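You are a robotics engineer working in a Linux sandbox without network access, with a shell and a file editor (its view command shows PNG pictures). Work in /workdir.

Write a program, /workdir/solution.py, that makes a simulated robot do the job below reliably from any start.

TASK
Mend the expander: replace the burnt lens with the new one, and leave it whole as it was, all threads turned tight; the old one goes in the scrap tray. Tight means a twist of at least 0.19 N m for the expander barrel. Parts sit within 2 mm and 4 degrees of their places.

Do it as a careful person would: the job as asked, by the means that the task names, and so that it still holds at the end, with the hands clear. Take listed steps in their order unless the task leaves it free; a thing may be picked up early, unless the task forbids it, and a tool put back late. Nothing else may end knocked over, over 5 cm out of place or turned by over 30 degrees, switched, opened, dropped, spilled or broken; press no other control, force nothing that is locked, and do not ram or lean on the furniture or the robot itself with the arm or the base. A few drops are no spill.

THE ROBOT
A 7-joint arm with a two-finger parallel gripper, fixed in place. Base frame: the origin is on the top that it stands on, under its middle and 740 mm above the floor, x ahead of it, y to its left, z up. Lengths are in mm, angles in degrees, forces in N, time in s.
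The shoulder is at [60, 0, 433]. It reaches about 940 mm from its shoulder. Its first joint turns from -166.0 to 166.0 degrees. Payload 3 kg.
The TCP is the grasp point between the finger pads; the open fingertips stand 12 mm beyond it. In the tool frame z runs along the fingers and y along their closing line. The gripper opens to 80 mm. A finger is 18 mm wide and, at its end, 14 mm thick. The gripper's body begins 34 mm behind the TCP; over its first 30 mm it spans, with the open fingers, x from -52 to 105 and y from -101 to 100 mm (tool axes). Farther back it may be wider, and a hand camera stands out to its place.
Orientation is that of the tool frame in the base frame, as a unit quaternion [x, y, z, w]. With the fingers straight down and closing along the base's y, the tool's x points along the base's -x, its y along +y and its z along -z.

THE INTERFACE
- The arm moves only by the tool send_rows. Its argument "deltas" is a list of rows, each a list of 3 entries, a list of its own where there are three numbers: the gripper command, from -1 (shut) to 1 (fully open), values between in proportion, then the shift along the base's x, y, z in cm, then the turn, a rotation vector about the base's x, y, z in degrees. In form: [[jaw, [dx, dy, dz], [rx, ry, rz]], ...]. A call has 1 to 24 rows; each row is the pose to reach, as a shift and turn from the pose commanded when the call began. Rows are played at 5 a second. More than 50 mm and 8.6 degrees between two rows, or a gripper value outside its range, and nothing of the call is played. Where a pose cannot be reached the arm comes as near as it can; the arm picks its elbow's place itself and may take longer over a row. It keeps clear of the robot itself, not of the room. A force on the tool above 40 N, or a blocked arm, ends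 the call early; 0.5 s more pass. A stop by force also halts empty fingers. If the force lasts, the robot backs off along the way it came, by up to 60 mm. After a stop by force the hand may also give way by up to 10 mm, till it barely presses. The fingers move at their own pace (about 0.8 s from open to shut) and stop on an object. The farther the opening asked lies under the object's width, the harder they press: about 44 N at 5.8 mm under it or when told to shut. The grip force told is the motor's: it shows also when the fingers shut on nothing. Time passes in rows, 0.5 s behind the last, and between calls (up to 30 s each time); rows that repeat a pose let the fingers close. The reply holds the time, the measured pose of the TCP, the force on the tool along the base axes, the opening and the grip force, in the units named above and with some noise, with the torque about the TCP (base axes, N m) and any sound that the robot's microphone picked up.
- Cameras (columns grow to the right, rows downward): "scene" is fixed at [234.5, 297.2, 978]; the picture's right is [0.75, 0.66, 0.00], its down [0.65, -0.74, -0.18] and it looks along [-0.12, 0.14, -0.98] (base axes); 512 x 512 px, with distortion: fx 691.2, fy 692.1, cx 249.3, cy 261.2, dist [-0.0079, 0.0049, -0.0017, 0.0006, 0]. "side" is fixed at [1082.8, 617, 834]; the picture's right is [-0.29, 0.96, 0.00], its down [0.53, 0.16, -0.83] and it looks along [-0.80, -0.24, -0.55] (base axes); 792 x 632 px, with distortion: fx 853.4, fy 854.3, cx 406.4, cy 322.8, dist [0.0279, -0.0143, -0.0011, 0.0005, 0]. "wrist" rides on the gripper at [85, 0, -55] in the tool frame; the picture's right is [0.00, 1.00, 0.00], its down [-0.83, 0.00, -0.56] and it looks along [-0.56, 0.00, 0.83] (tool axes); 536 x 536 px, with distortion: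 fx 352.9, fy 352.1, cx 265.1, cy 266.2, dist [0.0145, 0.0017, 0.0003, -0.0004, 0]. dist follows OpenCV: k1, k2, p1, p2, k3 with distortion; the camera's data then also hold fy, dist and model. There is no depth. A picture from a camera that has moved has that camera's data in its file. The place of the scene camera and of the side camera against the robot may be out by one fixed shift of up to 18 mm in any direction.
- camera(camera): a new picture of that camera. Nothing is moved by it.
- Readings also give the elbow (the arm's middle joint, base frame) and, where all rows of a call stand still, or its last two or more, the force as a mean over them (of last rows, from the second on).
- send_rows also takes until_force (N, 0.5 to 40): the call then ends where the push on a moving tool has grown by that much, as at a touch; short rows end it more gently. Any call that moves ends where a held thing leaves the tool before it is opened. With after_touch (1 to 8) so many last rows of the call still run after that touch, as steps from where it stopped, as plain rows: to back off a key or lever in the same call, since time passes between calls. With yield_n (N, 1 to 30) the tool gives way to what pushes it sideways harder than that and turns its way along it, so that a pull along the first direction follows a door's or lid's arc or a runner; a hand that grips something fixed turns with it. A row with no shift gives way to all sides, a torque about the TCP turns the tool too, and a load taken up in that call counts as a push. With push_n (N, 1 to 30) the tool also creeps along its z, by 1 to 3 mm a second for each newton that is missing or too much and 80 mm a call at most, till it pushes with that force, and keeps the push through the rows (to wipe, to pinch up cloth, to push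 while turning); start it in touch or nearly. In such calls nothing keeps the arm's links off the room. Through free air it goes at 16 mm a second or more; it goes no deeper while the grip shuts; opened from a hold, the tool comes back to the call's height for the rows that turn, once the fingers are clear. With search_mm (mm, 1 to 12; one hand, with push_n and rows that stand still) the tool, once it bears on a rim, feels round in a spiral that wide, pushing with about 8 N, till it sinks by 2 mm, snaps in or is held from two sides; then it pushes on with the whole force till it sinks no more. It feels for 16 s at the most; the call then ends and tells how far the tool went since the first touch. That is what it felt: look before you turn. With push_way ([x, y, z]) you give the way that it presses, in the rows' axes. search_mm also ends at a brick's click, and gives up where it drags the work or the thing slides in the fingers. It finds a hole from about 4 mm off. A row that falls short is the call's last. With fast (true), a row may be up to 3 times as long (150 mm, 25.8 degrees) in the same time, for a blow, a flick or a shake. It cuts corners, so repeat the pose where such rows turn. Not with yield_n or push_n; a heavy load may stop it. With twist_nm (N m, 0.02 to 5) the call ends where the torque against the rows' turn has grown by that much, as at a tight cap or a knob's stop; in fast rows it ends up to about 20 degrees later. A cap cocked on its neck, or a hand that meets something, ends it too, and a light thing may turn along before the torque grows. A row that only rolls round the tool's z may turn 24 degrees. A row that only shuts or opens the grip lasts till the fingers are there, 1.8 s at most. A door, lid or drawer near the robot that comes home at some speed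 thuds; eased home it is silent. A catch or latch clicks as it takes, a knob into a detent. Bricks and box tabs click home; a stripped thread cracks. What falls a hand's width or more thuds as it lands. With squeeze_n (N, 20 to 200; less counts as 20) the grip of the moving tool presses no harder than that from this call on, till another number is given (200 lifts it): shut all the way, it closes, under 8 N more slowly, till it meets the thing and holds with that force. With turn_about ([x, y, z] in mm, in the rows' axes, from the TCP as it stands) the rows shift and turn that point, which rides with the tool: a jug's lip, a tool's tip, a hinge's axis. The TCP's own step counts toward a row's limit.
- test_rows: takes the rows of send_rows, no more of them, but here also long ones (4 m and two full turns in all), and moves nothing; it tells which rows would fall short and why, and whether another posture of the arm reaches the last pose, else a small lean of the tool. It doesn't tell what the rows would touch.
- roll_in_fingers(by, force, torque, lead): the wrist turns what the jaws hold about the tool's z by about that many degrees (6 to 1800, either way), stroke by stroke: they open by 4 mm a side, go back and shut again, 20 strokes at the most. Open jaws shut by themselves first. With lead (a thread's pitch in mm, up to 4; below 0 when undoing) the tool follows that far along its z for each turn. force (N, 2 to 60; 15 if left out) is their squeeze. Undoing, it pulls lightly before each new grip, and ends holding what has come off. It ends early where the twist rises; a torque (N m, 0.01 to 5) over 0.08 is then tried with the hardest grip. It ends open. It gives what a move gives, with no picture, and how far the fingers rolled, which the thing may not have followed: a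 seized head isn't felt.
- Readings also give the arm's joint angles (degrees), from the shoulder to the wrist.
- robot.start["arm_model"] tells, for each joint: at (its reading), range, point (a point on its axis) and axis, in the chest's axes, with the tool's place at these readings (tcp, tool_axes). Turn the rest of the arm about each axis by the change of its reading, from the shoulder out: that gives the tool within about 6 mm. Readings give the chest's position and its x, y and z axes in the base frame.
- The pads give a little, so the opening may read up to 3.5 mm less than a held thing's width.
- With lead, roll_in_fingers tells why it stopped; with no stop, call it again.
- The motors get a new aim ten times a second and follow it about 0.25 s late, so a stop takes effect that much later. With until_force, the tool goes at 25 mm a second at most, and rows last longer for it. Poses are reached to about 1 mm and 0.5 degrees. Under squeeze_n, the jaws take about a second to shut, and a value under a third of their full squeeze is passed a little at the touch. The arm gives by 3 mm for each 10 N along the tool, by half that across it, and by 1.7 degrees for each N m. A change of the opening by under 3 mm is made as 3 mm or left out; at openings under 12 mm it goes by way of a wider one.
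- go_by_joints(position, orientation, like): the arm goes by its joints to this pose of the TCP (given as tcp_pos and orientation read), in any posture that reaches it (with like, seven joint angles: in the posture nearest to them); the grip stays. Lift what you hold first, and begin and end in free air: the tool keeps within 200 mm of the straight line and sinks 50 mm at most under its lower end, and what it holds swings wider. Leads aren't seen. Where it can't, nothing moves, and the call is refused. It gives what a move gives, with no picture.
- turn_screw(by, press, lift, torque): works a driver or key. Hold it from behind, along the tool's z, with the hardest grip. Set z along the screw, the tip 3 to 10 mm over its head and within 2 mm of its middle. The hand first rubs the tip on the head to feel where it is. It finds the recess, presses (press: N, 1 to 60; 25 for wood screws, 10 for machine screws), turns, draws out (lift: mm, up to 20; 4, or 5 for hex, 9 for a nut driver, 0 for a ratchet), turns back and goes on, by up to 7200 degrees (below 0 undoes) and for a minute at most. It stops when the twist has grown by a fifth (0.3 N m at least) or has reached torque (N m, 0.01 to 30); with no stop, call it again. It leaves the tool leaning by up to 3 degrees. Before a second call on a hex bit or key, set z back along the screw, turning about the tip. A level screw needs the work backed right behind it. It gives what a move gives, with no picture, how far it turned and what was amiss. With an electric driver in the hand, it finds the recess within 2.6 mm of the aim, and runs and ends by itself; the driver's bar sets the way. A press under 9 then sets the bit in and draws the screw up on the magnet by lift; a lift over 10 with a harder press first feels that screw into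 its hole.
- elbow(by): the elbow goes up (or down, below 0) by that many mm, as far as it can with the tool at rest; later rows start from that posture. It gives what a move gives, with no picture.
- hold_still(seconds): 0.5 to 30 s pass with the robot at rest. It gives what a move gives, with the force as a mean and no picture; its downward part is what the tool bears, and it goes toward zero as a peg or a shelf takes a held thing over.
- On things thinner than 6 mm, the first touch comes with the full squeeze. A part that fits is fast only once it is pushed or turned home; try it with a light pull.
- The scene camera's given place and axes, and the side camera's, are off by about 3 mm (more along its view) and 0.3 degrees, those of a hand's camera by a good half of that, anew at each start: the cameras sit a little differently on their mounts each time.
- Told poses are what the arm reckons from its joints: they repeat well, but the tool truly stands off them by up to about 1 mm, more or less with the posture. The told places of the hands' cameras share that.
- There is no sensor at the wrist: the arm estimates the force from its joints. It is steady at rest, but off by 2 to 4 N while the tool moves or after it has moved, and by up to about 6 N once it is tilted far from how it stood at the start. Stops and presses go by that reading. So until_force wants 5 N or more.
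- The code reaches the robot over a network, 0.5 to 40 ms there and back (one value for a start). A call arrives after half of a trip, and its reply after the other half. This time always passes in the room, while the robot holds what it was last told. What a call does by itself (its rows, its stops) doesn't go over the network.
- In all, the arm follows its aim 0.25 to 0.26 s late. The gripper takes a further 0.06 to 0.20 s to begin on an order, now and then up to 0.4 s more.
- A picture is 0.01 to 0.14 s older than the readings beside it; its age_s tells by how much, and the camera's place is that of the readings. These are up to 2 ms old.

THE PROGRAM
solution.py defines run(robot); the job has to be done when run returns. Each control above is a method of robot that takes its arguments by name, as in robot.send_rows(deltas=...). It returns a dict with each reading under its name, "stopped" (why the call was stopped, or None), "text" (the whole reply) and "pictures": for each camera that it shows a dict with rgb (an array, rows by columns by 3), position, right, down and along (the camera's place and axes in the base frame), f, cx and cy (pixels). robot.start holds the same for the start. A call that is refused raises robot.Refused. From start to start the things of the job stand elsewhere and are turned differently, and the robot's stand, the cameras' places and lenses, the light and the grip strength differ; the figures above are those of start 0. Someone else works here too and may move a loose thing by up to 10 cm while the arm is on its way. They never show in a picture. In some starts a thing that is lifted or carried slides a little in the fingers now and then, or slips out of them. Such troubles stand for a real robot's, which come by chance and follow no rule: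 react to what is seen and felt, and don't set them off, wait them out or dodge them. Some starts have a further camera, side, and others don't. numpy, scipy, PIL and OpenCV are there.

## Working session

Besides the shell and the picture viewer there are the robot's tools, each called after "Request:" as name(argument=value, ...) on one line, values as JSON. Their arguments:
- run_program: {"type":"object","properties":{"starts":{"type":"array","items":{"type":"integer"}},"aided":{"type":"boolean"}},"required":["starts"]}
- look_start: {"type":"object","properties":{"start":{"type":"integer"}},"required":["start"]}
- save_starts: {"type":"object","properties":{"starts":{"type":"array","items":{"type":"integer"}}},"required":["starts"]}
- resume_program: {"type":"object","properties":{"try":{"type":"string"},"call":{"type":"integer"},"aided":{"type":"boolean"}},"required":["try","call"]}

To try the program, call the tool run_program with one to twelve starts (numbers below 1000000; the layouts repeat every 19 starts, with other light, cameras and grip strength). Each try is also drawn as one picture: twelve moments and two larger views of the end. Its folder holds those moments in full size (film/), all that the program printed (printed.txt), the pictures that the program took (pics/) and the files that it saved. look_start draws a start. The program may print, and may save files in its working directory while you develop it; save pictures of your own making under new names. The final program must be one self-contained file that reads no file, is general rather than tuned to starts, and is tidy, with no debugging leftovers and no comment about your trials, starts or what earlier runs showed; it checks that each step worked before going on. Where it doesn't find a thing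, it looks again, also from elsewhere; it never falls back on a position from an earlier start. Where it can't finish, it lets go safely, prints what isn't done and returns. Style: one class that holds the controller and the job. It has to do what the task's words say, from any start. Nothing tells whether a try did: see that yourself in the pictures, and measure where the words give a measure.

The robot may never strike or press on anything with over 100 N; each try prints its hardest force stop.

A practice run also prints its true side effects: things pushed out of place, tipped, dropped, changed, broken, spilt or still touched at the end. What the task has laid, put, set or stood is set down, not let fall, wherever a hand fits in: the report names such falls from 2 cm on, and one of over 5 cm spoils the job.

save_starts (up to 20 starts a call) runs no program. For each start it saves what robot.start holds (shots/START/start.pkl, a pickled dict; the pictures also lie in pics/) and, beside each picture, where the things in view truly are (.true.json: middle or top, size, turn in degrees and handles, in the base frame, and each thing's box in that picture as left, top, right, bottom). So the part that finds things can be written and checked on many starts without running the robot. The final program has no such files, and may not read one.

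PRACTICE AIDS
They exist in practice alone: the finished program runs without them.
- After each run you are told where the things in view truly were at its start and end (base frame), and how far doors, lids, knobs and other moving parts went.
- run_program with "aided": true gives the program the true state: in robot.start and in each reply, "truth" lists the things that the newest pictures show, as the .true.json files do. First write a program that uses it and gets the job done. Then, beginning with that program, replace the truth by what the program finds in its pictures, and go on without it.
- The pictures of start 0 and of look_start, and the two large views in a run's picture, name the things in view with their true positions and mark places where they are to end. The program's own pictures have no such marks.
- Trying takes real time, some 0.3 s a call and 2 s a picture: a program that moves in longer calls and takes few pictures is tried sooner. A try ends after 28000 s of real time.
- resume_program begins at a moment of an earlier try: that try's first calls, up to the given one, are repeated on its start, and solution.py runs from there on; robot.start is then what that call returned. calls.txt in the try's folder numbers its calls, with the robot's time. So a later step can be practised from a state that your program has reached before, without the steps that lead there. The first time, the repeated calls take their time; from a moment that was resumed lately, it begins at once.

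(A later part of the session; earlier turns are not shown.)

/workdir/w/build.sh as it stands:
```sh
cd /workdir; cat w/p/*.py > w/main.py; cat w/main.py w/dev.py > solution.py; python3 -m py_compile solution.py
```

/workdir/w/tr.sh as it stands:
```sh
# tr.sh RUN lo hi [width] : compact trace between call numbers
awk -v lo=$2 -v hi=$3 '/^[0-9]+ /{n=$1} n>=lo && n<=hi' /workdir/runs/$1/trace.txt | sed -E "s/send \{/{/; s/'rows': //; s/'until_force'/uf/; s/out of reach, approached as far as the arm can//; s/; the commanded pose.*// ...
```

```bash
cd /workdir; sh w/tr.sh 031_start44 65 72 200 | sed -E "s/np.float64//"; echo; sh w/tr.sh 031_start45 65 95 200 | sed -E "s/np.float64//; s/ q\[.*\]//" | grep -v "camera \[\]"; echo; sh w/tr.sh 031_start7 226 232 200
```

```text
65 {'squeeze_n': 40,(2,-1.0,[0.0,0.0,0.0])} R124 t109.6 p[96.9,-280.3,91.3] yaw -161.2 tilt 0.4 F[-1.5,-1.6,1.1] w53.2 41.3 q[-119,26,16,156,-102,7,-20]  
66 {(9,-1.0,[0.0,0.0,0.0],[-1.1,0.2,169.9])} R128 t111.9 p[97.4,-279.6,91.7] yaw 9.1 tilt 0.6 F[0.4,-0.2,3.1] w53.0 40.2 q[-85,28,-10,147,-131,-7,-151]  
67 {uf: 9,(5,-1.0,[0.0,0.0,7.0])} R130 t113.4 p[97.3,-279.8,98.0] yaw 8.6 tilt 0.7 F[0.1,-0.8,-1.0] w53.0 39.6 q[-82,27,-12,147,-130,-8,-151]  
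  # pull -89.12 6.3 False [  97.39 -280.15]
68 {(5,-1.0,[0.0,0.0,0.0],[1.0,0.1,-85.0])} R132 t115.0 p[97.2,-279.8,97.6] yaw -76.4 tilt 0.2 F[-3.1,3.3,-2.0] w53.0 39.6 q[-96,24,-3,155,-101,-1,-101]  
69 {(4,-1.0,[0.0,0.0,72.1])} R136 t116.7 p[97.4,-279.7,97.9] yaw -76.6 tilt 0.2 F[-7.8,-1.0,-3.2] w53.0 40.4 q[-80,26,-16,150,-119,-8,-78] stopped in row 2: the force on the tool passed its limit at 4
70 {(2,(0.62),[0.0,0.0,0.0])} R138 t118.2 p[97.3,-279.7,97.8] yaw -76.6 tilt 0.3 F[-0.5,0.4,0.1] w65.0 0.1 q[-80,26,-15,150,-119,-8,-78]  
  # MISHAP the hand was held back on its way up
71 {(2,(0.62),[0.0,0.0,37.2])} R138 t119.2 p[97.2,-279.9,135.8] yaw -76.6 tilt 0.4 F[-1.1,0.4,0.8] w65.0 0.2 q[-57,23,-37,150,-123,-17,-71]  
72 camera [('expander barrel',[97.0,-280.0,73.0],0)]

65 {'squeeze_n': 40,(2,-1.0,[0.0,0.0,0.0])} R124 t111.0 p[279.0,97.1,91.9] yaw -58.6 tilt 0.3 F[1.9,4.0,3.5] w53.8 26.3  
66 {(9,-1.0,[0.0,0.0,0.0],[0.4,-0.6,169.8])} R127 t113.4 p[278.6,96.6,92.2] yaw 111.5 tilt 0.4 F[-2.1,1.4,5.1] w53.8 26.0  
67 {uf: 9,(5,-1.0,[0.0,0.0,7.0])} R129 t114.9 p[279.1,96.5,99.4] yaw 111.1 tilt 0.3 F[-2.0,0.1,-0.4] w53.8 26.0  
  # pull -90.04 7.2 False [278.91  97.15]
68 {(5,-1.0,[0.0,0.0,0.0],[-0.4,0.3,-84.8])} R130 t116.5 p[279.1,96.4,99.0] yaw 26.1 tilt 0.3 F[-1.1,0.9,-1.4] w53.8 25.7  
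69 {(4,-1.0,[0.0,0.0,71.2])} R134 t118.5 p[278.8,96.7,170.4] yaw 26.5 tilt 0.6 F[-0.4,-0.3,2.7] w0.0 0.1 stopped in row 4: the held thing left the tool
  # MISHAP the barrel has slipped out of the fingers
70 {(2,(0.25),[0.0,0.0,0.0])} R134 t119.8 p[278.6,96.8,170.2] yaw 26.5 tilt 0.6 F[-1.1,-0.5,0.8] w50.2 0.1  
71 camera [('output lens',[280.0,96.0,83.0],0),('pressure ring',[280.0,96.0,95.0],0),('expander barrel',[280.0,97.0,73.0],0)]
72 go_b {} R137 t122.2 p[279.3,96.7,140.7] yaw 26.5 tilt 0.0 F[-0.8,0.5,0.4] w50.2 0.0  
73 {(2,(0.25),[-0.4,0.4,45.3])} R138 t123.2 p[278.9,97.2,186.2] yaw 26.5 tilt 0.0 F[0.0,-0.1,0.7] w50.2 0.0  
75 {(11,(0.25),[0.0,-0.1,-45.2],[-0.0,0.0,-85.0])} R142 t126.4 p[278.9,96.9,141.6] yaw -58.6 tilt 0.3 F[-1.8,0.4,2.1] w50.2 0.1  
77 {(11,(0.25),[0.0,0.2,-0.6],[0.3,-0.1,85.0])} R145 t129.7 p[278.8,97.9,141.2] yaw 26.5 tilt 0.3 F[-1.7,0.9,1.5] w50.2 0.0  
79 {(11,(0.25),[0.1,-0.8,-0.2],[-0.2,-0.1,85.0])} R149 t133.2 p[278.8,96.9,141.0] yaw 111.6 tilt 0.1 F[-0.9,0.3,0.9] w50.2 0.0  
  # stock ('burnt lens','spacer','output lens','pressure ring','barrel') {('new lens',): array([348.32,-17.62,  0.  ])}
81 {(2,0.68,[0.0,0.0,0.0])} R152 t135.2 p[278.6,96.8,140.7] yaw 111.4 tilt 0.2 F[-1.0,0.2,1.0] w67.2 0.1  
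82 go_b {} R153 t137.6 p[278.3,97.0,141.3] yaw 26.2 tilt 0.2 F[-0.6,0.8,2.1] w67.2 0.0  
83 {uf: 8,(10,0.68,[0.6,0.1,-49.8])} R156 t140.2 p[279.6,97.3,91.2] yaw 26.3 tilt 0.2 F[-1.1,1.4,1.5] w67.2 0.2  
84 {(5,0.68,[0.0,0.0,0.0],[0.1,0.2,-84.9])} R157 t141.7 p[279.1,97.3,91.1] yaw -58.6 tilt 0.2 F[-0.6,-0.2,0.7] w67.2 0.1  
85 {(1,0.68,[-0.2,-0.2,0.4])} R157 t142.5 p[279.4,97.3,91.2] yaw -58.4 tilt 0.2 F[-0.8,0.0,0.9] w67.2 0.1  
86 {'squeeze_n': 40,(2,-1.0,[0.0,0.0,0.0])} R158 t144.1 p[279.0,97.1,92.2] yaw -58.3 tilt 0.4 F[-1.2,-0.2,3.1] w53.8 25.8  
87 {(1,-1.0,[-0.0,-0.0,-1.5])} R159 t144.8 p[279.0,97.1,92.1] yaw -58.4 tilt 0.3 F[-0.5,-0.1,4.9] w53.8 25.5  
88 {(9,-1.0,[0.0,0.0,0.0],[0.9,-0.5,169.9])} R161 t146.7 p[281.4,98.7,91.5] yaw 34.3 tilt 0.4 F[-0.5,6.4,6.1] w53.8 25.7 stopped in row 7: the force on the tool passed its 
89 {uf: 9,(5,-1.0,[0.0,0.0,7.0])} R163 t147.7 p[281.4,98.8,91.6] yaw 34.6 tilt 0.2 F[-0.2,-4.5,0.1] w53.8 26.3 stopped in row 3: FORCE
  # pull -92.74 0.1 True [278.91  97.15]
90 {(2,(0.64),[0.0,0.0,0.0])} R165 t149.7 p[281.5,98.7,91.6] yaw 34.6 tilt 0.3 F[-1.1,0.5,1.2] w65.8 0.0  
91 {(5,(0.64),[0.0,0.0,0.0],[-0.4,0.1,-93.1])} R166 t151.2 p[281.7,99.0,91.6] yaw -58.8 tilt 0.1 F[-0.3,0.4,1.4] w65.8 0.0  
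92 {(1,(0.64),[-2.8,-1.9,-0.1])} R166 t152.0 p[278.7,97.2,91.5] yaw -58.3 tilt 0.1 F[-0.4,0.4,1.5] w65.8 0.1  
93 {'squeeze_n': 40,(2,-1.0,[0.0,0.0,0.0])} R168 t153.7 p[278.8,97.2,91.4] yaw -58.4 tilt 0.2 F[0.4,1.2,1.3] w53.8 26.1  
94 {(9,-1.0,[0.0,0.0,0.0],[0.1,-0.5,169.9])} R169 t155.2 p[278.9,97.0,92.2] yaw 6.4 tilt 0.5 F[-1.0,0.5,2.0] w53.8 25.9 stopped in row 5: the force on the tool passed its limi
95 {uf: 9,(5,-1.0,[0.0,0.0,7.0])} R171 t156.3 p[278.8,97.0,92.3] yaw 6.2 tilt 0.4 F[1.0,-1.5,-1.4] w53.8 25.7 stopped in row 3: FORCE
  # pull -157.57 0.1 True [278.91  97.15]

226 {uf: 8,(3,0.68,[-0.0,-0.0,-4.7])} R492 t370.7 p[477.2,-76.0,57.6] yaw -70.0 tilt 0.5 F[-0.4,0.6,-1.1] w67.3 0.0 q[-10,34,0,144,0,1,-120]  
227 {'squeeze_n': 40,(2,-1.0,[0.0,0.0,0.0])} R494 t372.5 p[477.1,-76.1,57.6] yaw -70.0 tilt 0.5 F[-0.5,0.4,-1.2] w53.9 38.5 q[-10,34,0,144,0,1,-120]  
228 {(6,-1.0,[0.0,0.0,112.0])} R497 t374.5 p[476.7,-76.5,169.6] yaw -70.0 tilt 0.5 F[0.3,-0.3,-1.2] w38.4 0.0 q[-8,12,-1,150,1,16,-121] stopped in row 6: the held thing left the tool
229 {(2,np.float64(0.26),[0.0,0.0,0.0])} R499 t376.1 p[476.8,-76.5,169.5] yaw -70.0 tilt 0.5 F[0.1,-0.4,-1.4] w50.2 0.0 q[-8,12,-1,150,1,16,-121]  ['heard: thud']
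  # MISHAP the hand was held back on its way up
230 camera [('expander barrel',[453.0,-193.0,-567.0],117),('guard roof',[673.0,65.0,16.0],0)]
231 go_b {} R504 t380.4 p[457.6,13.1,156.0] yaw -31.5 tilt 13.2 F[0.3,1.1,0.1] w50.2 0.0 q[3,15,-11,152,-74,2,-81]  
232 go_b {} R506 t382.9 p[279.5,97.1,141.4] yaw 26.3 tilt 0.1 F[1.3,1.3,0.2] w50.2 0.0 q[35,17,-23,155,-142,-11,-49]  
```

```bash
cd /workdir; sh w/tr.sh 031_start2 143 262 260 | grep -E "camera \[\(|#|left|leant" | sed -E "s/,\('(knurled|guard|nut|slotted|beam).*//; s/ q\[.*\]//" | head -40; echo; sh w/tr.sh 031_start9 254 290 300 | grep -E "camera \[\(|#" | sed -E "s/,\('(knurled|guard|nut|slotted|beam).*//" | head; echo;  sh w/tr.sh 031_start44 175 290 300 | grep -E "camera \[\(|#" | sed -E "s/,\('(knurled|guard|nut|slotted|beam).*//" | head
```

```text
  # inspect spacer [476.56 223.88   0.  ] [0.06 0.11 0.  ] 1.0
157 camera [('spacer tube',[280.0,47.0,127.0],0),('output lens',[280.0,47.0,145.0],0),('pressure ring',[280.0,47.0,157.0],0)]
  # hold spacer -0.75 [ -0.05   0.   -26.3 ]
  # lowered spacer [279.68  46.86  50.  ] 0.2
162 camera [('spacer tube',[280.0,47.0,65.0],0),('output lens',[280.0,47.0,83.0],0),('pressure ring',[280.0,47.0,95.0],0)]
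  # seated pressure ring [-0.18 -0.65] 1.0
  # inspect spacer [279.68  46.86  50.  ] [-0.28 -0.55  0.  ] 1.0
179 camera [('output lens',[281.0,44.0,87.0],20),('pressure ring',[476.0,236.0,122.0],0)]
  # hold spacer None [ -0.26   0.   -26.2 ]
  # hold output lens None [-0.26  0.   -2.2 ]
  # hold pressure ring 33.5 [-0.26  0.   10.8 ]
  # MISHAP the spacer has slipped out of the fingers
183 camera [('pressure ring',[476.0,237.0,119.0],0)]
  # hold pressure ring 0.5 [ -0.26   0.   -22.7 ]
  # lowered pressure ring [476.1  236.08   0.  ] 0.7
188 camera [('pressure ring',[476.0,237.0,8.0],0)]
  # stock ('new lens','spacer','output lens') {('barrel',): array([ 368.65,-112.73,   0.  ]),('burnt lens',): array([494.89, 92.26,  4.  ]),('pressure ring',): array([477.22,235.5 ,  0.  ])}
  # seated output lens [-0.01 -4.34] 0.75
  # seated output lens [0.68 0.07] 0.54
  # seated output lens [-1.08 -4.21] 0.57
  # seated output lens [ 1.36 -6.6 ] 0.58
  # MISHAP the parts in the expander lay askew
213 camera [('output lens',[282.0,43.0,87.0],20)]
  # stock ('new lens','spacer','output lens') {('barrel',): array([ 368.65,-112.73,   0.  ]),('burnt lens',): array([494.89, 92.26,  4.  ]),('pressure ring',): array([477.22,235.5 ,  0.  ])}
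  # seated output lens [ 0.8  -4.31] 0.79
  # seated output lens [ 1.48 -1.06] 0.54
  # seated output lens [-0.45 -4.36] 0.6
  # seated output lens [ 1.84 -7.2 ] 0.6
  # MISHAP the parts in the expander lay askew
237 camera [('spacer tube',[281.0,47.0,65.0],0),('output lens',[283.0,43.0,87.0],20)]
  # stock ('new lens','spacer','output lens') {('barrel',): array([ 368.65,-112.73,   0.  ]),('burnt lens',): array([494.89, 92.26,  4.  ]),('pressure ring',): array([475.48,233.49,  0.  ])}
  # seated output lens [ 1.71 -4.67] 0.75
  # seated output lens [ 1.89 -0.79] 0.5
  # seated output lens [ 0.34 -5.27] 0.62
  # seated output lens [ 2.52 -7.43] 0.62
  # MISHAP the parts in the expander lay askew
261 camera [('spacer tube',[280.0,47.0,65.0],0),('output lens',[282.0,43.0,87.0],20)]

  # MISHAP the spacer has slipped out of the fingers
257 camera [('spacer tube',[263.0,317.0,15.0],0),('output lens',[200.0,362.0,18.0],153),('pressure ring',[193.0,383.0,8.0],180),('burnt lens',[180.0,458.0,13.0],0),('scrap tray',[178.0,455.0,13.0],0)]
  # identified ('spacer',) [264.08 317.61   0.  ]
  # identified ('output lens',) [196.69 364.05   0.  ]
  # stock ('new lens',) {('burnt lens',): array([180.25,460.27,  4.  ]),('barrel',): array([222.31,186.8 ,  0.  ]),('spacer',): array([264.83,318.73,  0.  ]),('output lens',): array([207.48,366.72,  0.  ])}
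  # Traceback (most recent call last):

  # MISHAP the spacer has slipped out of the fingers
178 camera [('spacer tube',[-26.0,-442.0,15.0],0),('output lens',[-25.0,-442.0,39.0],47),('pressure ring',[-33.0,-442.0,47.0],47)
  # identified ('pressure ring',) [ -26.68 -454.97    0.  ]
  # stock ('new lens',) {('barrel',): array([ -87.72,-195.19,   0.  ]),('burnt lens',): array([ 116.77,-436.78,   4.  ]),('pressure ring',): array([ -26.68,-454.97,   0.  ])}
  # Traceback (most recent call last):
```

```bash
cd /workdir; sh w/build.sh; wc -l w/p/*.py; cat w/p/0head.py w/p/1geo.py w/p/2see.py
```

```text
   71 w/p/0head.py
   44 w/p/1geo.py
  137 w/p/2see.py
   31 w/p/3arm.py
   94 w/p/4room.py
  118 w/p/5move.py
  144 w/p/6find.py
  279 w/p/7job.py
  918 total
"""Replace the burnt lens of the beam expander and screw its barrel tight again.

Lengths are in mm and angles in degrees. A load is a tuple of parts that stand on one another,
lowest first; its place is the middle of its foot. The hand's yaw is the heading of its camera side.
An InterruptedError is a mishap, after which the robot takes stock and goes on; other errors end the job.
"""
import cv2
import numpy as np
from scipy.spatial.transform import Rotation

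# seat: height of the foot in the expander; grip: height of the TCP over the foot;
# band: a colour that runs round the part, and the height of its lower edge over the foot
PARTS = {
    "burnt lens": dict(colour="red", radius=21, height=18, seat=37, grip=18.7, band=("red", 5)),
    "new lens": dict(colour="red", radius=21, height=18, seat=37, grip=18.7, band=("red", 5)),
    "spacer": dict(colour="green", radius=21, height=29, seat=50, grip=26, band=("green", 5)),
    "output lens": dict(colour="blue", radius=21, height=18, seat=74, grip=18.7, band=("blue", 5)),
    "pressure ring": dict(colour="gold", radius=21, height=15, seat=87, grip=18.7, band=("gold", 5)),
    "barrel": dict(colour="black", radius=27.5, height=77, seat=30, grip=57.5, band=("yellow", 14.5)),
}
BURNT, NEW, BARREL = ("burnt lens",), ("new lens",), ("barrel",)
PILE = ("spacer", "output lens", "pressure ring")
WHOLE = NEW + PILE + BARREL
LOADS = [BURNT, NEW, BARREL] + [PILE[low:high] for low in range(3) for high in range(low + 1, 4)]
SPIGOT = 5
THREAD_TURN, PITCH, FIRM_TWIST = 1440, 1, 0.5
TRAY_SIDES, TRAY_RIM, TRAY_FLOOR = (100, 110), 25, 4
# hue, and the saturations at which the likeness begins and is full, with the table as white
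COLOURS = {"red": (-10, 0.1, 0.5), "green": (148, 0.1, 0.35), "blue": (-130, 0.4, 0.75),
           "gold": (41, 0.15, 0.5), "yellow": (52, 0.15, 0.4)}
# blocks (x, y, turn, half length, half width, rounding, top): the robot's mounting plate and its column
ROBOT_BLOCKS = [(-20, 40, 0, 170, 170, 0, 100), (60, 0, 0, 0, 0, 95, 500)]
# rough joint angles for a hand straight ahead with yaw 0, within CLOSE_REACH of the shoulder and beyond
CLOSE_POSTURE, FAR_POSTURE = (10, 25, -20, 155, -148, 0, -40), (0, 10, 0, 150, 0, 20, -180)
CLOSE_REACH = 330
TRAVEL_HEIGHT, LOOK_HEIGHT, SURVEY_HEIGHT = 135, 30, 400
FINGERTIP, SQUEEZE = 12, 40
CELL, MAP_REACH = 2.0, 700
UP = np.array([0.0, 0.0, 1.0])


class ExpanderRepair:
    def __init__(self, robot):
        self.robot, self.now = robot, robot.start
        self.jaw = min(robot.start["width"] / 40 - 1, 1.0)
        model, chest = robot.start["arm_model"], np.array(robot.start["chest axes"], float)
        self.zero, self.limits = np.array(model["at"]), np.array(model["range"])
        self.pivots = model["point"] @ chest + robot.start["chest position"]
        self.axes = model["axis"] @ chest
        self.axes /= np.linalg.norm(self.axes, axis=1, keepdims=True)
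        self.tcp_zero, self.tool_zero = model["tcp"] @ chest + robot.start["chest position"], self.tool
        self.shoulder = self.pivots[0, :2]
        self.cells = self.shoulder + np.dstack(np.meshgrid(*[np.arange(-MAP_REACH, MAP_REACH, CELL)] * 2))
        self.table_colour = None
        self.mount = np.zeros(3)    # how far the wrist camera sits off its told place
        self.table_map = None       # for each cell, how far it lies inside the bare table
        self.air_map = None         # and how far it lies from the things that are not tracked
        self.axis = None            # the expander's
        self.tray = None            # x, y, turn
        self.places = {}            # of the loads that stand about loose
        self.seen = set()           # those of them that the newest picture shows
        self.moved = False          # whether it shows something away from where it was
        self.stacked = BURNT + PILE + BARREL    # the parts in the expander
        self.wound = THREAD_TURN    # how far the barrel is screwed on
        self.stroke_start = None    # TCP and yaw at which the last stroke on it began
        self.tight = False          # whether it has been tightened again
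        self.held = None
        self.hang = np.zeros(3)     # the held load's foot from the TCP: along the yaw, to its left, up
        self.yaws = {}              # the yaw at which each load was last taken or put
        self.cramped = []           # places and yaws at which the arm would meet itself

    # ---- geometry ----

    @staticmethod
    def heading(angle):
        angle = np.radians(angle)
        return np.stack([np.cos(angle), np.sin(angle)], -1)

    @staticmethod
    def upright(yaw, lean=0.0):
        return Rotation.from_euler("ZXY", [yaw, 180, lean], degrees=True).as_matrix()

    @staticmethod
    def wrap(angle):
        return (angle + 180) % 360 - 180

    @staticmethod
    def apart(place, other):
        return np.linalg.norm(np.asarray(place)[..., :2] - np.asarray(other)[..., :2], axis=-1)

    @staticmethod
    def turned(points, angle):
        """Points turned about the vertical."""
        return points @ Rotation.from_euler("z", angle, degrees=True).as_matrix().T

    @staticmethod
    def depth(region):
        """For each cell of the map, how far it lies inside the region; below 0 outside."""
        inside, outside = (cv2.distanceTransform(part.astype(np.uint8), cv2.DIST_L2, 5) for part in (region, ~region))
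        return np.clip(inside - outside, -MAP_REACH, MAP_REACH) * CELL

    @staticmethod
    def sections(load):
        """Colour, radius, lower and upper height of each part's body over the load's foot."""
        foot = PARTS[load[0]]["seat"]
        return [(part["colour"], part["radius"], part["seat"] - foot + SPIGOT * (part["colour"] != "black"),
                 part["seat"] - foot + part["height"]) for part in map(PARTS.get, load)]

    def height(self, load):
        return self.sections(load)[-1][3]

    def polar(self, place):
        x, y = np.moveaxis(np.asarray(place)[..., :2] - self.shoulder, -1, 0)
        return np.hypot(x, y), np.degrees(np.arctan2(y, x))

    # ---- seeing ----

    def tinted(self, picture):
        """The picture with its brightness and colours reckoned against the table's."""
        colour = cv2.GaussianBlur(picture["rgb"].astype(np.float32), (0, 0), 0.8) / self.table_colour
        colour /= np.percentile(colour.mean(2), 70)
        light = colour.mean(2)
        chroma = colour @ np.exp(2j * np.pi * np.arange(3) / 3) / (light + 0.08)
        maps = {"black": np.log(0.85 / (light + 0.02)) / 1.2}
        for name, (hue, low, full) in COLOURS.items():
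            turned = chroma * np.exp(-1j * np.radians(hue))
            maps[name] = (turned.real - abs(turned.imag) - low) / (full - low)
        maps = {name: np.clip(value, 0, 1).astype(np.float32) for name, value in maps.items()}
        return dict(picture, light=light, chroma=chroma, **maps)

    def project(self, view, points, mount=0.0):
        """Pixels of points; mount is a further shift of the camera along its own axes."""
        axes = np.array([view["right"], view["down"], view["along"]])
        x, y, z = np.moveaxis((points - view["position"]) @ axes.T - self.mount - mount, -1, 0)
        z = np.maximum(z, 1)
        x, y = np.clip(x / z, -2, 2), np.clip(y / z, -2, 2)
        k1, k2, p1, p2, k3 = view.get("dist", [0] * 5)
        r2 = x * x + y * y
        gain = 1 + r2 * (k1 + r2 * (k2 + r2 * k3))
        return np.stack([
            view["cx"] + view["f"] * (x * gain + 2 * p1 * x * y + p2 * (r2 + 2 * x * x)),
            view["cy"] + view.get("fy", view["f"]) * (y * gain + 2 * p2 * x * y + p1 * (r2 + 2 * y * y))], -1)

    @staticmethod
    def sample(image, pixels, outside=0.0):
        return cv2.remap(image.astype(np.float32), pixels.astype(np.float32), None, cv2.INTER_LINEAR,
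                         borderValue=outside)

    def plan(self, view, image, z):
        """The image as it falls on the level z, in the cells of the map."""
        return self.sample(image, self.project(view, np.dstack([self.cells, np.full(self.cells.shape[:2], z)])))

    def fit(self, views, load, place, mount_play=0.0):
        """Fit the outline of the load, standing near that place, to its colour edges.

        Returns its place, the share of its top part's outline that was seen, and the shift of the
        camera's mount, which is fitted along if it is given some play.
        """
        ways, rim = self.heading(np.arange(0, 360, 5)), np.c_[self.heading(np.arange(0, 360, 3)), np.zeros(120)]
        sections, first = self.sections(load), np.r_[place, 0, 0, 0]

        def outline(guess):
            return np.array([[self.project(
                view, guess[:3] + np.vstack([radius * rim + low * UP, radius * rim + high * UP]), guess[3:])
                for _, radius, low, high in sections] for view in views])

        def extents(guess):
            return (outline(guess) @ ways.T).max(2).ravel()

        play = np.array([20, 20, 0] + [mount_play] * 3)
        guess, free = first.copy(), np.flatnonzero(play)
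        stiffness = np.diag(1.0 / np.square(play[free]))
        for reach in (14, 7, 4, 4):
            points = outline(guess)
            outermost = (points @ ways.T).argmax(2)
            shown = outermost < len(rim)
            shown[:, -1] = True
            steps = np.arange(-reach - 1.5, reach + 1.6, 0.5)
            lines = np.take_along_axis(points, outermost[..., None], 2)[..., None, :] + ways[:, None] * steps[:, None]
            profiles = np.array([[self.sample(view[section[0]], line, np.nan)
                                  for section, line in zip(sections, across)] for view, across in zip(views, lines)])
            falls = np.nan_to_num(profiles[..., :-6] - profiles[..., 6:]).reshape(-1, len(steps) - 6)
            peak = np.maximum(falls - 0.7 * falls.max(1, keepdims=True), 0)
            peak *= abs(steps[3:-3] - steps[3:-3][falls.argmax(1), None]) < 2.5
            edges = extents(guess) + peak @ steps[3:-3] / (peak.sum(1) + 1e-9)
            sharp = np.clip(falls.max(1) / 0.1 - 1, 0, 1) * shown.ravel()
            for _ in range(3):
                misses = edges - extents(guess)
                slopes = np.array([(extents(guess + 0.1 * np.eye(6)[k]) - edges + misses) / 0.1 for k in free])
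                weighted = slopes * sharp / (1 + (3 * misses / reach) ** 2)
                guess[free] += np.linalg.solve(weighted @ slopes.T + stiffness,
                                               weighted @ misses - stiffness @ (guess - first)[free])
        tolerance = 1 + 0.013 * np.ptp(points[:, -1, :, 0], axis=1).mean()
        hits = (sharp * (abs(edges - extents(guess)) < tolerance)).reshape(shown.shape)
        return guess[:3], hits[:, -1].mean(), guess[3:]

    def spot(self, views, load, foot):
        """Where the views show the load upright on the level foot: (votes, place), the surest first."""
        colour, radius, _, top = self.sections(load)[-1]
        out = np.hypot(*np.mgrid[-20:21, -20:21]) * CELL
        face, around = abs(out - radius + 4) < 3, abs(out - radius - 6) < 3
        finds = []
        for view in views:
            scores = cv2.filter2D(self.plan(view, view[colour], foot + top), -1,
                                  face / face.sum() - around / around.sum())
            peaks = (scores > 0.2) & (scores == cv2.dilate(scores, np.ones((15, 15), np.uint8)))
            for cell in self.cells[peaks][np.argsort(-scores[peaks])[:6]]:
                place, share, _ = self.fit([view], load, [*cell, foot])
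                if share > 0.55 and self.glass_fits(view, load, place):
                    finds.append((share, place))
        finds = [(sum(share * max(1 - (self.apart(place, other) / 20) ** 2, 0) for share, other in finds), place)
                 for _, place in finds]
        return sorted((find for find in finds if len(views) == 1 or find[0] > 1), key=lambda find: -find[0])

    def glass_fits(self, view, load, place):
        """False for the wrong one of the red lenses: the burnt glass is brown in its middle, the new one blue."""
        glass = place + np.dstack([*np.mgrid[-5:6, -5:6], np.full((11, 11), 12)])
        brown = np.median(self.sample(view["chroma"].real, self.project(view, glass)))
        return not (load == NEW and brown > -0.06 or load == BURNT and brown < -0.2)

    def slide(self, view, part, place, most):
        """How far under that place the view shows the part's foot, if it shows the part within most of it."""
        colour, edge = PARTS[part]["band"]
        facing = np.degrees(np.arctan2(*(view["position"] - place)[1::-1]))
        arc = np.c_[PARTS[part]["radius"] * self.heading(facing + np.arange(-35, 36, 5)), np.full(15, edge)]
        slides = np.arange(-8, max(most, 0) + 3, 0.25)
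        profile = self.sample(view[colour], self.project(view, place + arc - UP * slides[:, None, None])).mean(1)
        steps = np.correlate(profile, np.r_[np.ones(12), 0, -np.ones(12)] / 12) - 0.005 * abs(slides[12:-12])
        return slides[12:-12][steps.argmax()] if steps.max() > 0.2 else None

    def spot_tray(self, view):
        """The tray's middle and the heading of its sides, if the view shows it whole."""
        yellow = (self.plan(view, view["yellow"], TRAY_RIM) > 0.5).astype(np.uint8)
        yellow = cv2.morphologyEx(yellow, cv2.MORPH_OPEN, np.ones((3, 3), np.uint8))
        for contour in cv2.findContours(yellow, cv2.RETR_EXTERNAL, cv2.CHAIN_APPROX_SIMPLE)[0]:
            middle, sides, turn = cv2.minAreaRect(self.cells[contour[:, 0, 1], contour[:, 0, 0]].astype(np.float32))
            filled = cv2.contourArea(contour) * CELL ** 2 > 0.7 * np.prod(sides)
            if filled and np.all(abs(np.sort(sides) - TRAY_SIDES - 4) < 14):
                return np.r_[middle, turn]
        return None

    def plain_ground(self, view):
        """The cells where the view shows bare table, and those where it shows the floor beyond its edge."""
        chroma = cv2.GaussianBlur(np.dstack([view["chroma"].real, view["chroma"].imag]), (0, 0), 2)
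        light = cv2.GaussianBlur(np.log(view["light"] + 0.05), (0, 0), 1)
        plain = cv2.morphologyEx(light, cv2.MORPH_GRADIENT, np.ones((3, 3), np.uint8)) < 0.07
        beige = (np.linalg.norm(chroma, axis=2) < 0.09) & (view["light"] > 0.4)
        table, floor, rest = (self.plan(view, mask, 0) for mask in (plain & beige, plain & ~beige, ~plain | beige))
        table = self.depth(self.depth(table > 0.9) > 15) > -15
        floor = (floor > 0.9) & (self.depth(rest < 0.1) > 45)
        return table, self.depth(floor) > -60
```

```bash
cd /workdir; cat w/p/3arm.py w/p/4room.py w/p/5move.py
```

```text
    # ---- the arm's postures ----

    def forward(self, angles):
        """TCP, tool axes, and a point on each joint's axis and its direction, for rows of joint angles."""
        turn, shift = np.tile(np.eye(3), (len(angles), 1, 1)), np.zeros((len(angles), 3))
        pivots, axes = [], []
        for pivot, axis, change in zip(self.pivots, self.axes, (angles - self.zero).T):
            pivots.append(turn @ pivot + shift)
            axes.append(turn @ axis)
            turn = turn @ Rotation.from_rotvec(np.outer(change, axis), degrees=True).as_matrix()
            shift = pivots[-1] - turn @ pivot
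        return turn @ self.tcp_zero + shift, turn @ self.tool_zero, np.stack(pivots, 1), np.stack(axes, 1)

    def posture(self, place, yaw, lean=0.0):
        """Joint angles for a pose. Close to the robot the wrist has to stand beyond the hand."""
        reach, bearing = self.polar(place)
        angles = np.array(CLOSE_POSTURE if reach < CLOSE_REACH and not lean else FAR_POSTURE, float)
        angles[[0, 6]] += bearing, bearing - yaw
        for _ in range(40):
            tcp, tool, pivots, axes = (value[0] for value in self.forward(angles[None]))
            miss = np.r_[place - tcp, 200 * Rotation.from_matrix(self.upright(yaw, lean) @ tool.T).as_rotvec()]
            slopes = np.hstack([np.cross(axes, tcp - pivots), 200 * axes])
            slopes[4] = 0
            step = np.degrees(slopes @ np.linalg.solve(slopes.T @ slopes + 25 * np.eye(6), miss))
            angles += step / max(1, abs(step).max() / 15)
            if abs(step).max() < 0.02:
                break
        middle = self.limits[6].mean()
        angles[6] = middle + self.wrap(angles[6] - middle)
        return angles

    # ---- room for the hand ----

    def blocks(self, load, place):
        """What may be in the way when the hand has the load at that place."""
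        blocks = ROBOT_BLOCKS + [(*stand[:2], 0, 0, 0, PARTS[other[0]]["radius"], stand[2] + self.height(other))
                                 for other, stand in self.places.items() if other != load]
        if self.apart(place, self.axis) > 20:
            top = max([42] + [self.seat((part,))[2] + PARTS[part]["height"] for part in self.stacked])
            blocks += [(*self.axis, 0, 0, 0, 62, 14), (*self.axis, 0, 0, 0, 27, top)]
        if self.in_tray(place):
            return blocks + [(*(self.tray[:2] + 69 * self.heading(turn)), turn, 20, 90, 0, TRAY_RIM)
                             for turn in self.tray[2] + np.arange(0, 360, 90)]
        return blocks + [(*self.tray, 54, 54, 0, TRAY_RIM)]

    @staticmethod
    def clearance(points, blocks):
        """How far each point is beside or above the nearest block."""
        least = np.full(points.shape[:-1], np.inf)
        for x, y, turn, length, width, rounding, top in blocks:
            local = (points[..., 0] - x + 1j * (points[..., 1] - y)) * np.exp(-1j * np.radians(turn))
            out = np.array([abs(local.real) - length, abs(local.imag) - width])
            beside = np.hypot(*np.maximum(out, 0)) + np.minimum(out.max(0), 0) - rounding
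            least = np.minimum(least, np.maximum(beside, points[..., 2] - top))
        return least

    def read(self, chart, points):
        """What a map holds under these points."""
        cells = np.clip((points[..., :2] - self.cells[0, 0]) / CELL, 0, len(self.cells) - 1).astype(int)
        return chart[cells[..., 1], cells[..., 0]]

    def opening(self, load):
        return 2 * PARTS[load[0]]["radius"] + 12

    def room(self, load, place, yaws, aside=0.0):
        """For each yaw, the hand's clearance from the known things and from the table's unknown ones.

        aside moves the TCP off the load's axis towards the camera. A yaw that joint 7 lacks has no room.
        """
        half = self.opening(load) / 2
        fingers = [(x, side * (half + out), up) for x in (-9, 9) for side in (-1, 1)
                   for out, up in ((0, -FINGERTIP), (16, -FINGERTIP), (23, 0), (28, 9))]
        body = [(x, y, 34) for x in (-28, 0, 28) for y in np.linspace(-101, 101, 17)]
        fittings = [(x, y, 34) for x in (-52, 60, 82, 105) for y in (-20, 0, 20)]
        tcp = place + UP * PARTS[load[0]]["grip"]
        points = np.array([tcp + self.turned(np.array(fingers + body + fittings) + [aside, 0, 0], yaw) for yaw in yaws])
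        known = self.clearance(points, self.blocks(load, place)).min(1)
        roll = self.posture(tcp, 0)[6] - yaws - self.limits[6].mean()
        known[abs(self.wrap(roll)) > np.ptp(self.limits[6]) / 2 - 20] = -100
        for other, yaw in self.cramped:
            known[(abs(self.wrap(yaws - yaw)) < 15) & (self.apart(place, other) < 20)] = -100
        return known, self.read(self.air_map, points).min(1)

    def stance(self, load, place, aside=0.0):
        """The best yaw for the hand with the load at that place, and its two clearances there."""
        usual = self.polar(place)[1] - (0 if self.polar(place)[0] < CLOSE_REACH else 60)
        turns = np.arange(-180, 180, 3.0)
        yaws = self.yaws.get(load, usual) + turns
        known, unknown = self.room(load, place, yaws, aside)
        scores = np.minimum(known, 15) - 30 * (known < 2) + 0.3 * np.clip(unknown, -40, 15) - 0.02 * abs(turns)
        best = scores.argmax()
        return yaws[best], known[best], unknown[best]

    def aside(self, load):
        """How far off the load's axis to grip: the robot's plate may leave little room at the expander."""
        return 0 if self.stance(load, self.seat(load))[1] > 8 else 5

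    def stroke(self):
        """The widest span of yaws, short of half a turn, through which the hand can turn the barrel."""
        tcp = self.seat(BARREL) + UP * PARTS["barrel"]["grip"]
        yaws = self.posture(tcp, 0)[6] - self.limits[6].mean() + np.arange(-180, 180, 3.0)
        known, unknown = self.room(BARREL, self.seat(BARREL), yaws)
        span = max(np.split(yaws, np.flatnonzero((known < 4) | (unknown < -20))), key=len)[1:]
        if len(span) < 10:
            raise RuntimeError("the hand has no room to turn the barrel")
        half = min(np.ptp(span) / 2, 85)
        return span.mean() - half, span.mean() + half

    def parking(self, load):
        """A bare spot near the expander that leaves the hand room there and at everything else."""
        spots = self.cells[::6, ::6].reshape(-1, 2)
        spots = np.c_[spots, np.zeros(len(spots))]
        spots = spots[(self.read(self.table_map, spots) > 45)
                      & (self.clearance(spots, self.blocks(load, self.shoulder)) > 40)]
        reach = self.polar(spots)[0]
        shortfalls = [140 - self.apart(spots, self.axis), 125 - self.apart(spots, self.tray), 235 - reach,
                      75 - self.read(self.table_map, spots), 110 - self.read(self.air_map, spots),
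                      *[145 - self.apart(spots, stand) for stand in self.places.values()]]
        costs = np.square(np.maximum(shortfalls, 0)).sum(0) + 2 * self.apart(spots, self.axis)
        costs += 200 * ((reach < CLOSE_REACH) != (self.polar(self.axis)[0] < CLOSE_REACH))
        for spot in spots[np.argsort(costs)[:300]]:
            if min(self.stance(load, spot)[1:]) > 10:
                return spot
        raise RuntimeError("there is no free spot on the table")

    # ---- moving ----

    @property
    def tcp(self):
        return np.array(self.now["tcp_pos"], float)

    @property
    def tool(self):
        return Rotation.from_quat(self.now["orientation"]).as_matrix()

    @property
    def yaw(self):
        return np.degrees(np.arctan2(self.tool[0, 1], -self.tool[1, 1]))

    def rows(self, shift, turn, count):
        count = int(np.clip(np.ceil(count), 1, 24))
        return [[self.jaw, (np.multiply(shift, share) / 10).tolist(), np.multiply(turn, share).tolist()]
                for share in np.arange(1, count + 1) / count]

    def note(self, reply):
        """Keep a move's readings, and break off the work at hand if the load has left the fingers."""
        self.now = reply
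        if self.held and reply["width"] < 34:
            load, self.held = self.held, None
            raise InterruptedError(f"the {load[0]} has slipped out of the fingers")

    def send(self, shift=(0, 0, 0), turn=(0, 0, 0), count=1, **options):
        """Shift and turn the hand in so many even rows. Returns whether the move ended early."""
        self.note(self.robot.send_rows(deltas=self.rows(shift, turn, count), **options))
        return bool(self.now["stopped"]) or "out of reach" in self.now["text"]

    def reaches(self, place):
        """Whether the hand can go straight there without the arm meeting itself."""
        rows = self.rows(place - self.tcp, (0, 0, 0), np.linalg.norm(place - self.tcp) / 15)
        return "every row is in reach" in self.robot.test_rows(deltas=rows)["text"]

    def move(self, place, yaw, step=25.0, **options):
        """Go straight to a near pose with the fingers down."""
        shift = place - self.tcp
        turn = Rotation.from_matrix(self.upright(yaw) @ self.tool.T).as_rotvec(degrees=True)
        return self.send(shift, turn, max(np.linalg.norm(shift) / step, np.linalg.norm(turn) / 8), **options)

    def roll(self, yaw, step=20.0, **options):
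        """Roll the hand about its own axis to that yaw."""
        angle = self.wrap(yaw - self.yaw)
        return self.send(turn=-angle * self.tool[:, 2], count=abs(angle) / step, **options)

    def set_jaws(self, width, **options):
        self.jaw = width / 40 - 1
        self.send(count=2, **options)

    def rise(self, height):
        """Lift the hand straight up. It lets go of a load that sticks, and rolls back where joint 7 runs out."""
        for _ in range(4):
            if self.tcp[2] > height - 3:
                return
            if self.send(UP * (height - self.tcp[2]), count=(height - self.tcp[2]) / 20):
                if self.now["stopped"]:
                    self.release()
                    raise InterruptedError("the hand was held back on its way up")
                self.roll(self.yaw + 25 * np.sign(self.now["joint angles"][6] - self.limits[6].mean()))
        raise RuntimeError("the hand cannot be lifted clear")

    def swing(self, goal, splits=3):
        """Go by the joints to these angles; a way that is refused is tried again in halves."""
        tcp, tool, _, _ = self.forward(goal[None])
        try:
            self.note(self.robot.go_by_joints(position=tcp[0].tolist(), like=goal.tolist(),
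                                              orientation=Rotation.from_matrix(tool[0]).as_quat().tolist()))
        except self.robot.Refused:
            if not splits:
                raise
            self.swing((goal + self.now["joint angles"]) / 2, splits - 1)
            self.swing(goal, splits - 1)
        if self.now["stopped"]:
            raise InterruptedError("the arm met something on its way")

    def travel(self, place, yaw, lean=0.0):
        """Go through free air. Where the wrist changes sides, a waypoint keeps the hand on its way."""
        goal = self.posture(place, yaw, lean)
        if abs(goal[4] - self.now["joint angles"][4]) > 80:
            halfway = (goal + self.now["joint angles"]) / 2
            halfway[0] += self.polar((place + self.tcp) / 2)[1] - self.polar(self.forward(halfway[None])[0][0])[1]
            self.swing(halfway)
        self.swing(goal)

    def hover(self, load, place, yaw):
        """Lift the hand over everything on the table and take it above the place."""
        height = max(TRAVEL_HEIGHT, place[2] + self.height(load) + LOOK_HEIGHT)
        if self.held:
            height = max(TRAVEL_HEIGHT, 112 - self.hang[2])
        self.rise(height)
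        if self.tcp[2] > 2 * TRAVEL_HEIGHT:
            self.overlook(self.polar(place)[1])
        self.travel(np.r_[place[:2], height], yaw)

    def station(self, load, place, aside):
        """Take the hand above the place, at a yaw at which it can come down there. Returns the yaw."""
        for _ in range(8):
            yaw, known, _ = self.stance(load, place, aside)
            if known < 0:
                break
            grip = place + self.turned(np.array([aside, 0, PARTS[load[0]]["grip"]]), yaw)
            self.hover(load, np.r_[grip[:2], place[2]], yaw)
            if self.reaches(grip - 3 * UP):
                return yaw
            self.cramped.append((place, yaw))
        raise RuntimeError(f"the hand has no room for the {load[0]}")

    def overlook(self, bearing):
        """Take the hand high up, with its camera looking down on the table at that bearing."""
        self.travel(np.r_[self.shoulder + 380 * self.heading(bearing), SURVEY_HEIGHT], bearing + 180, lean=20)

    def touch(self, place, yaw):
        """Come down gently to a little under the place, or till something is met."""
        if self.tcp[2] < place[2] + 12 or not self.move(place + 11 * UP, yaw, step=5, until_force=8):
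            self.move(place - 3.5 * UP, yaw, step=1.2, until_force=6)
```

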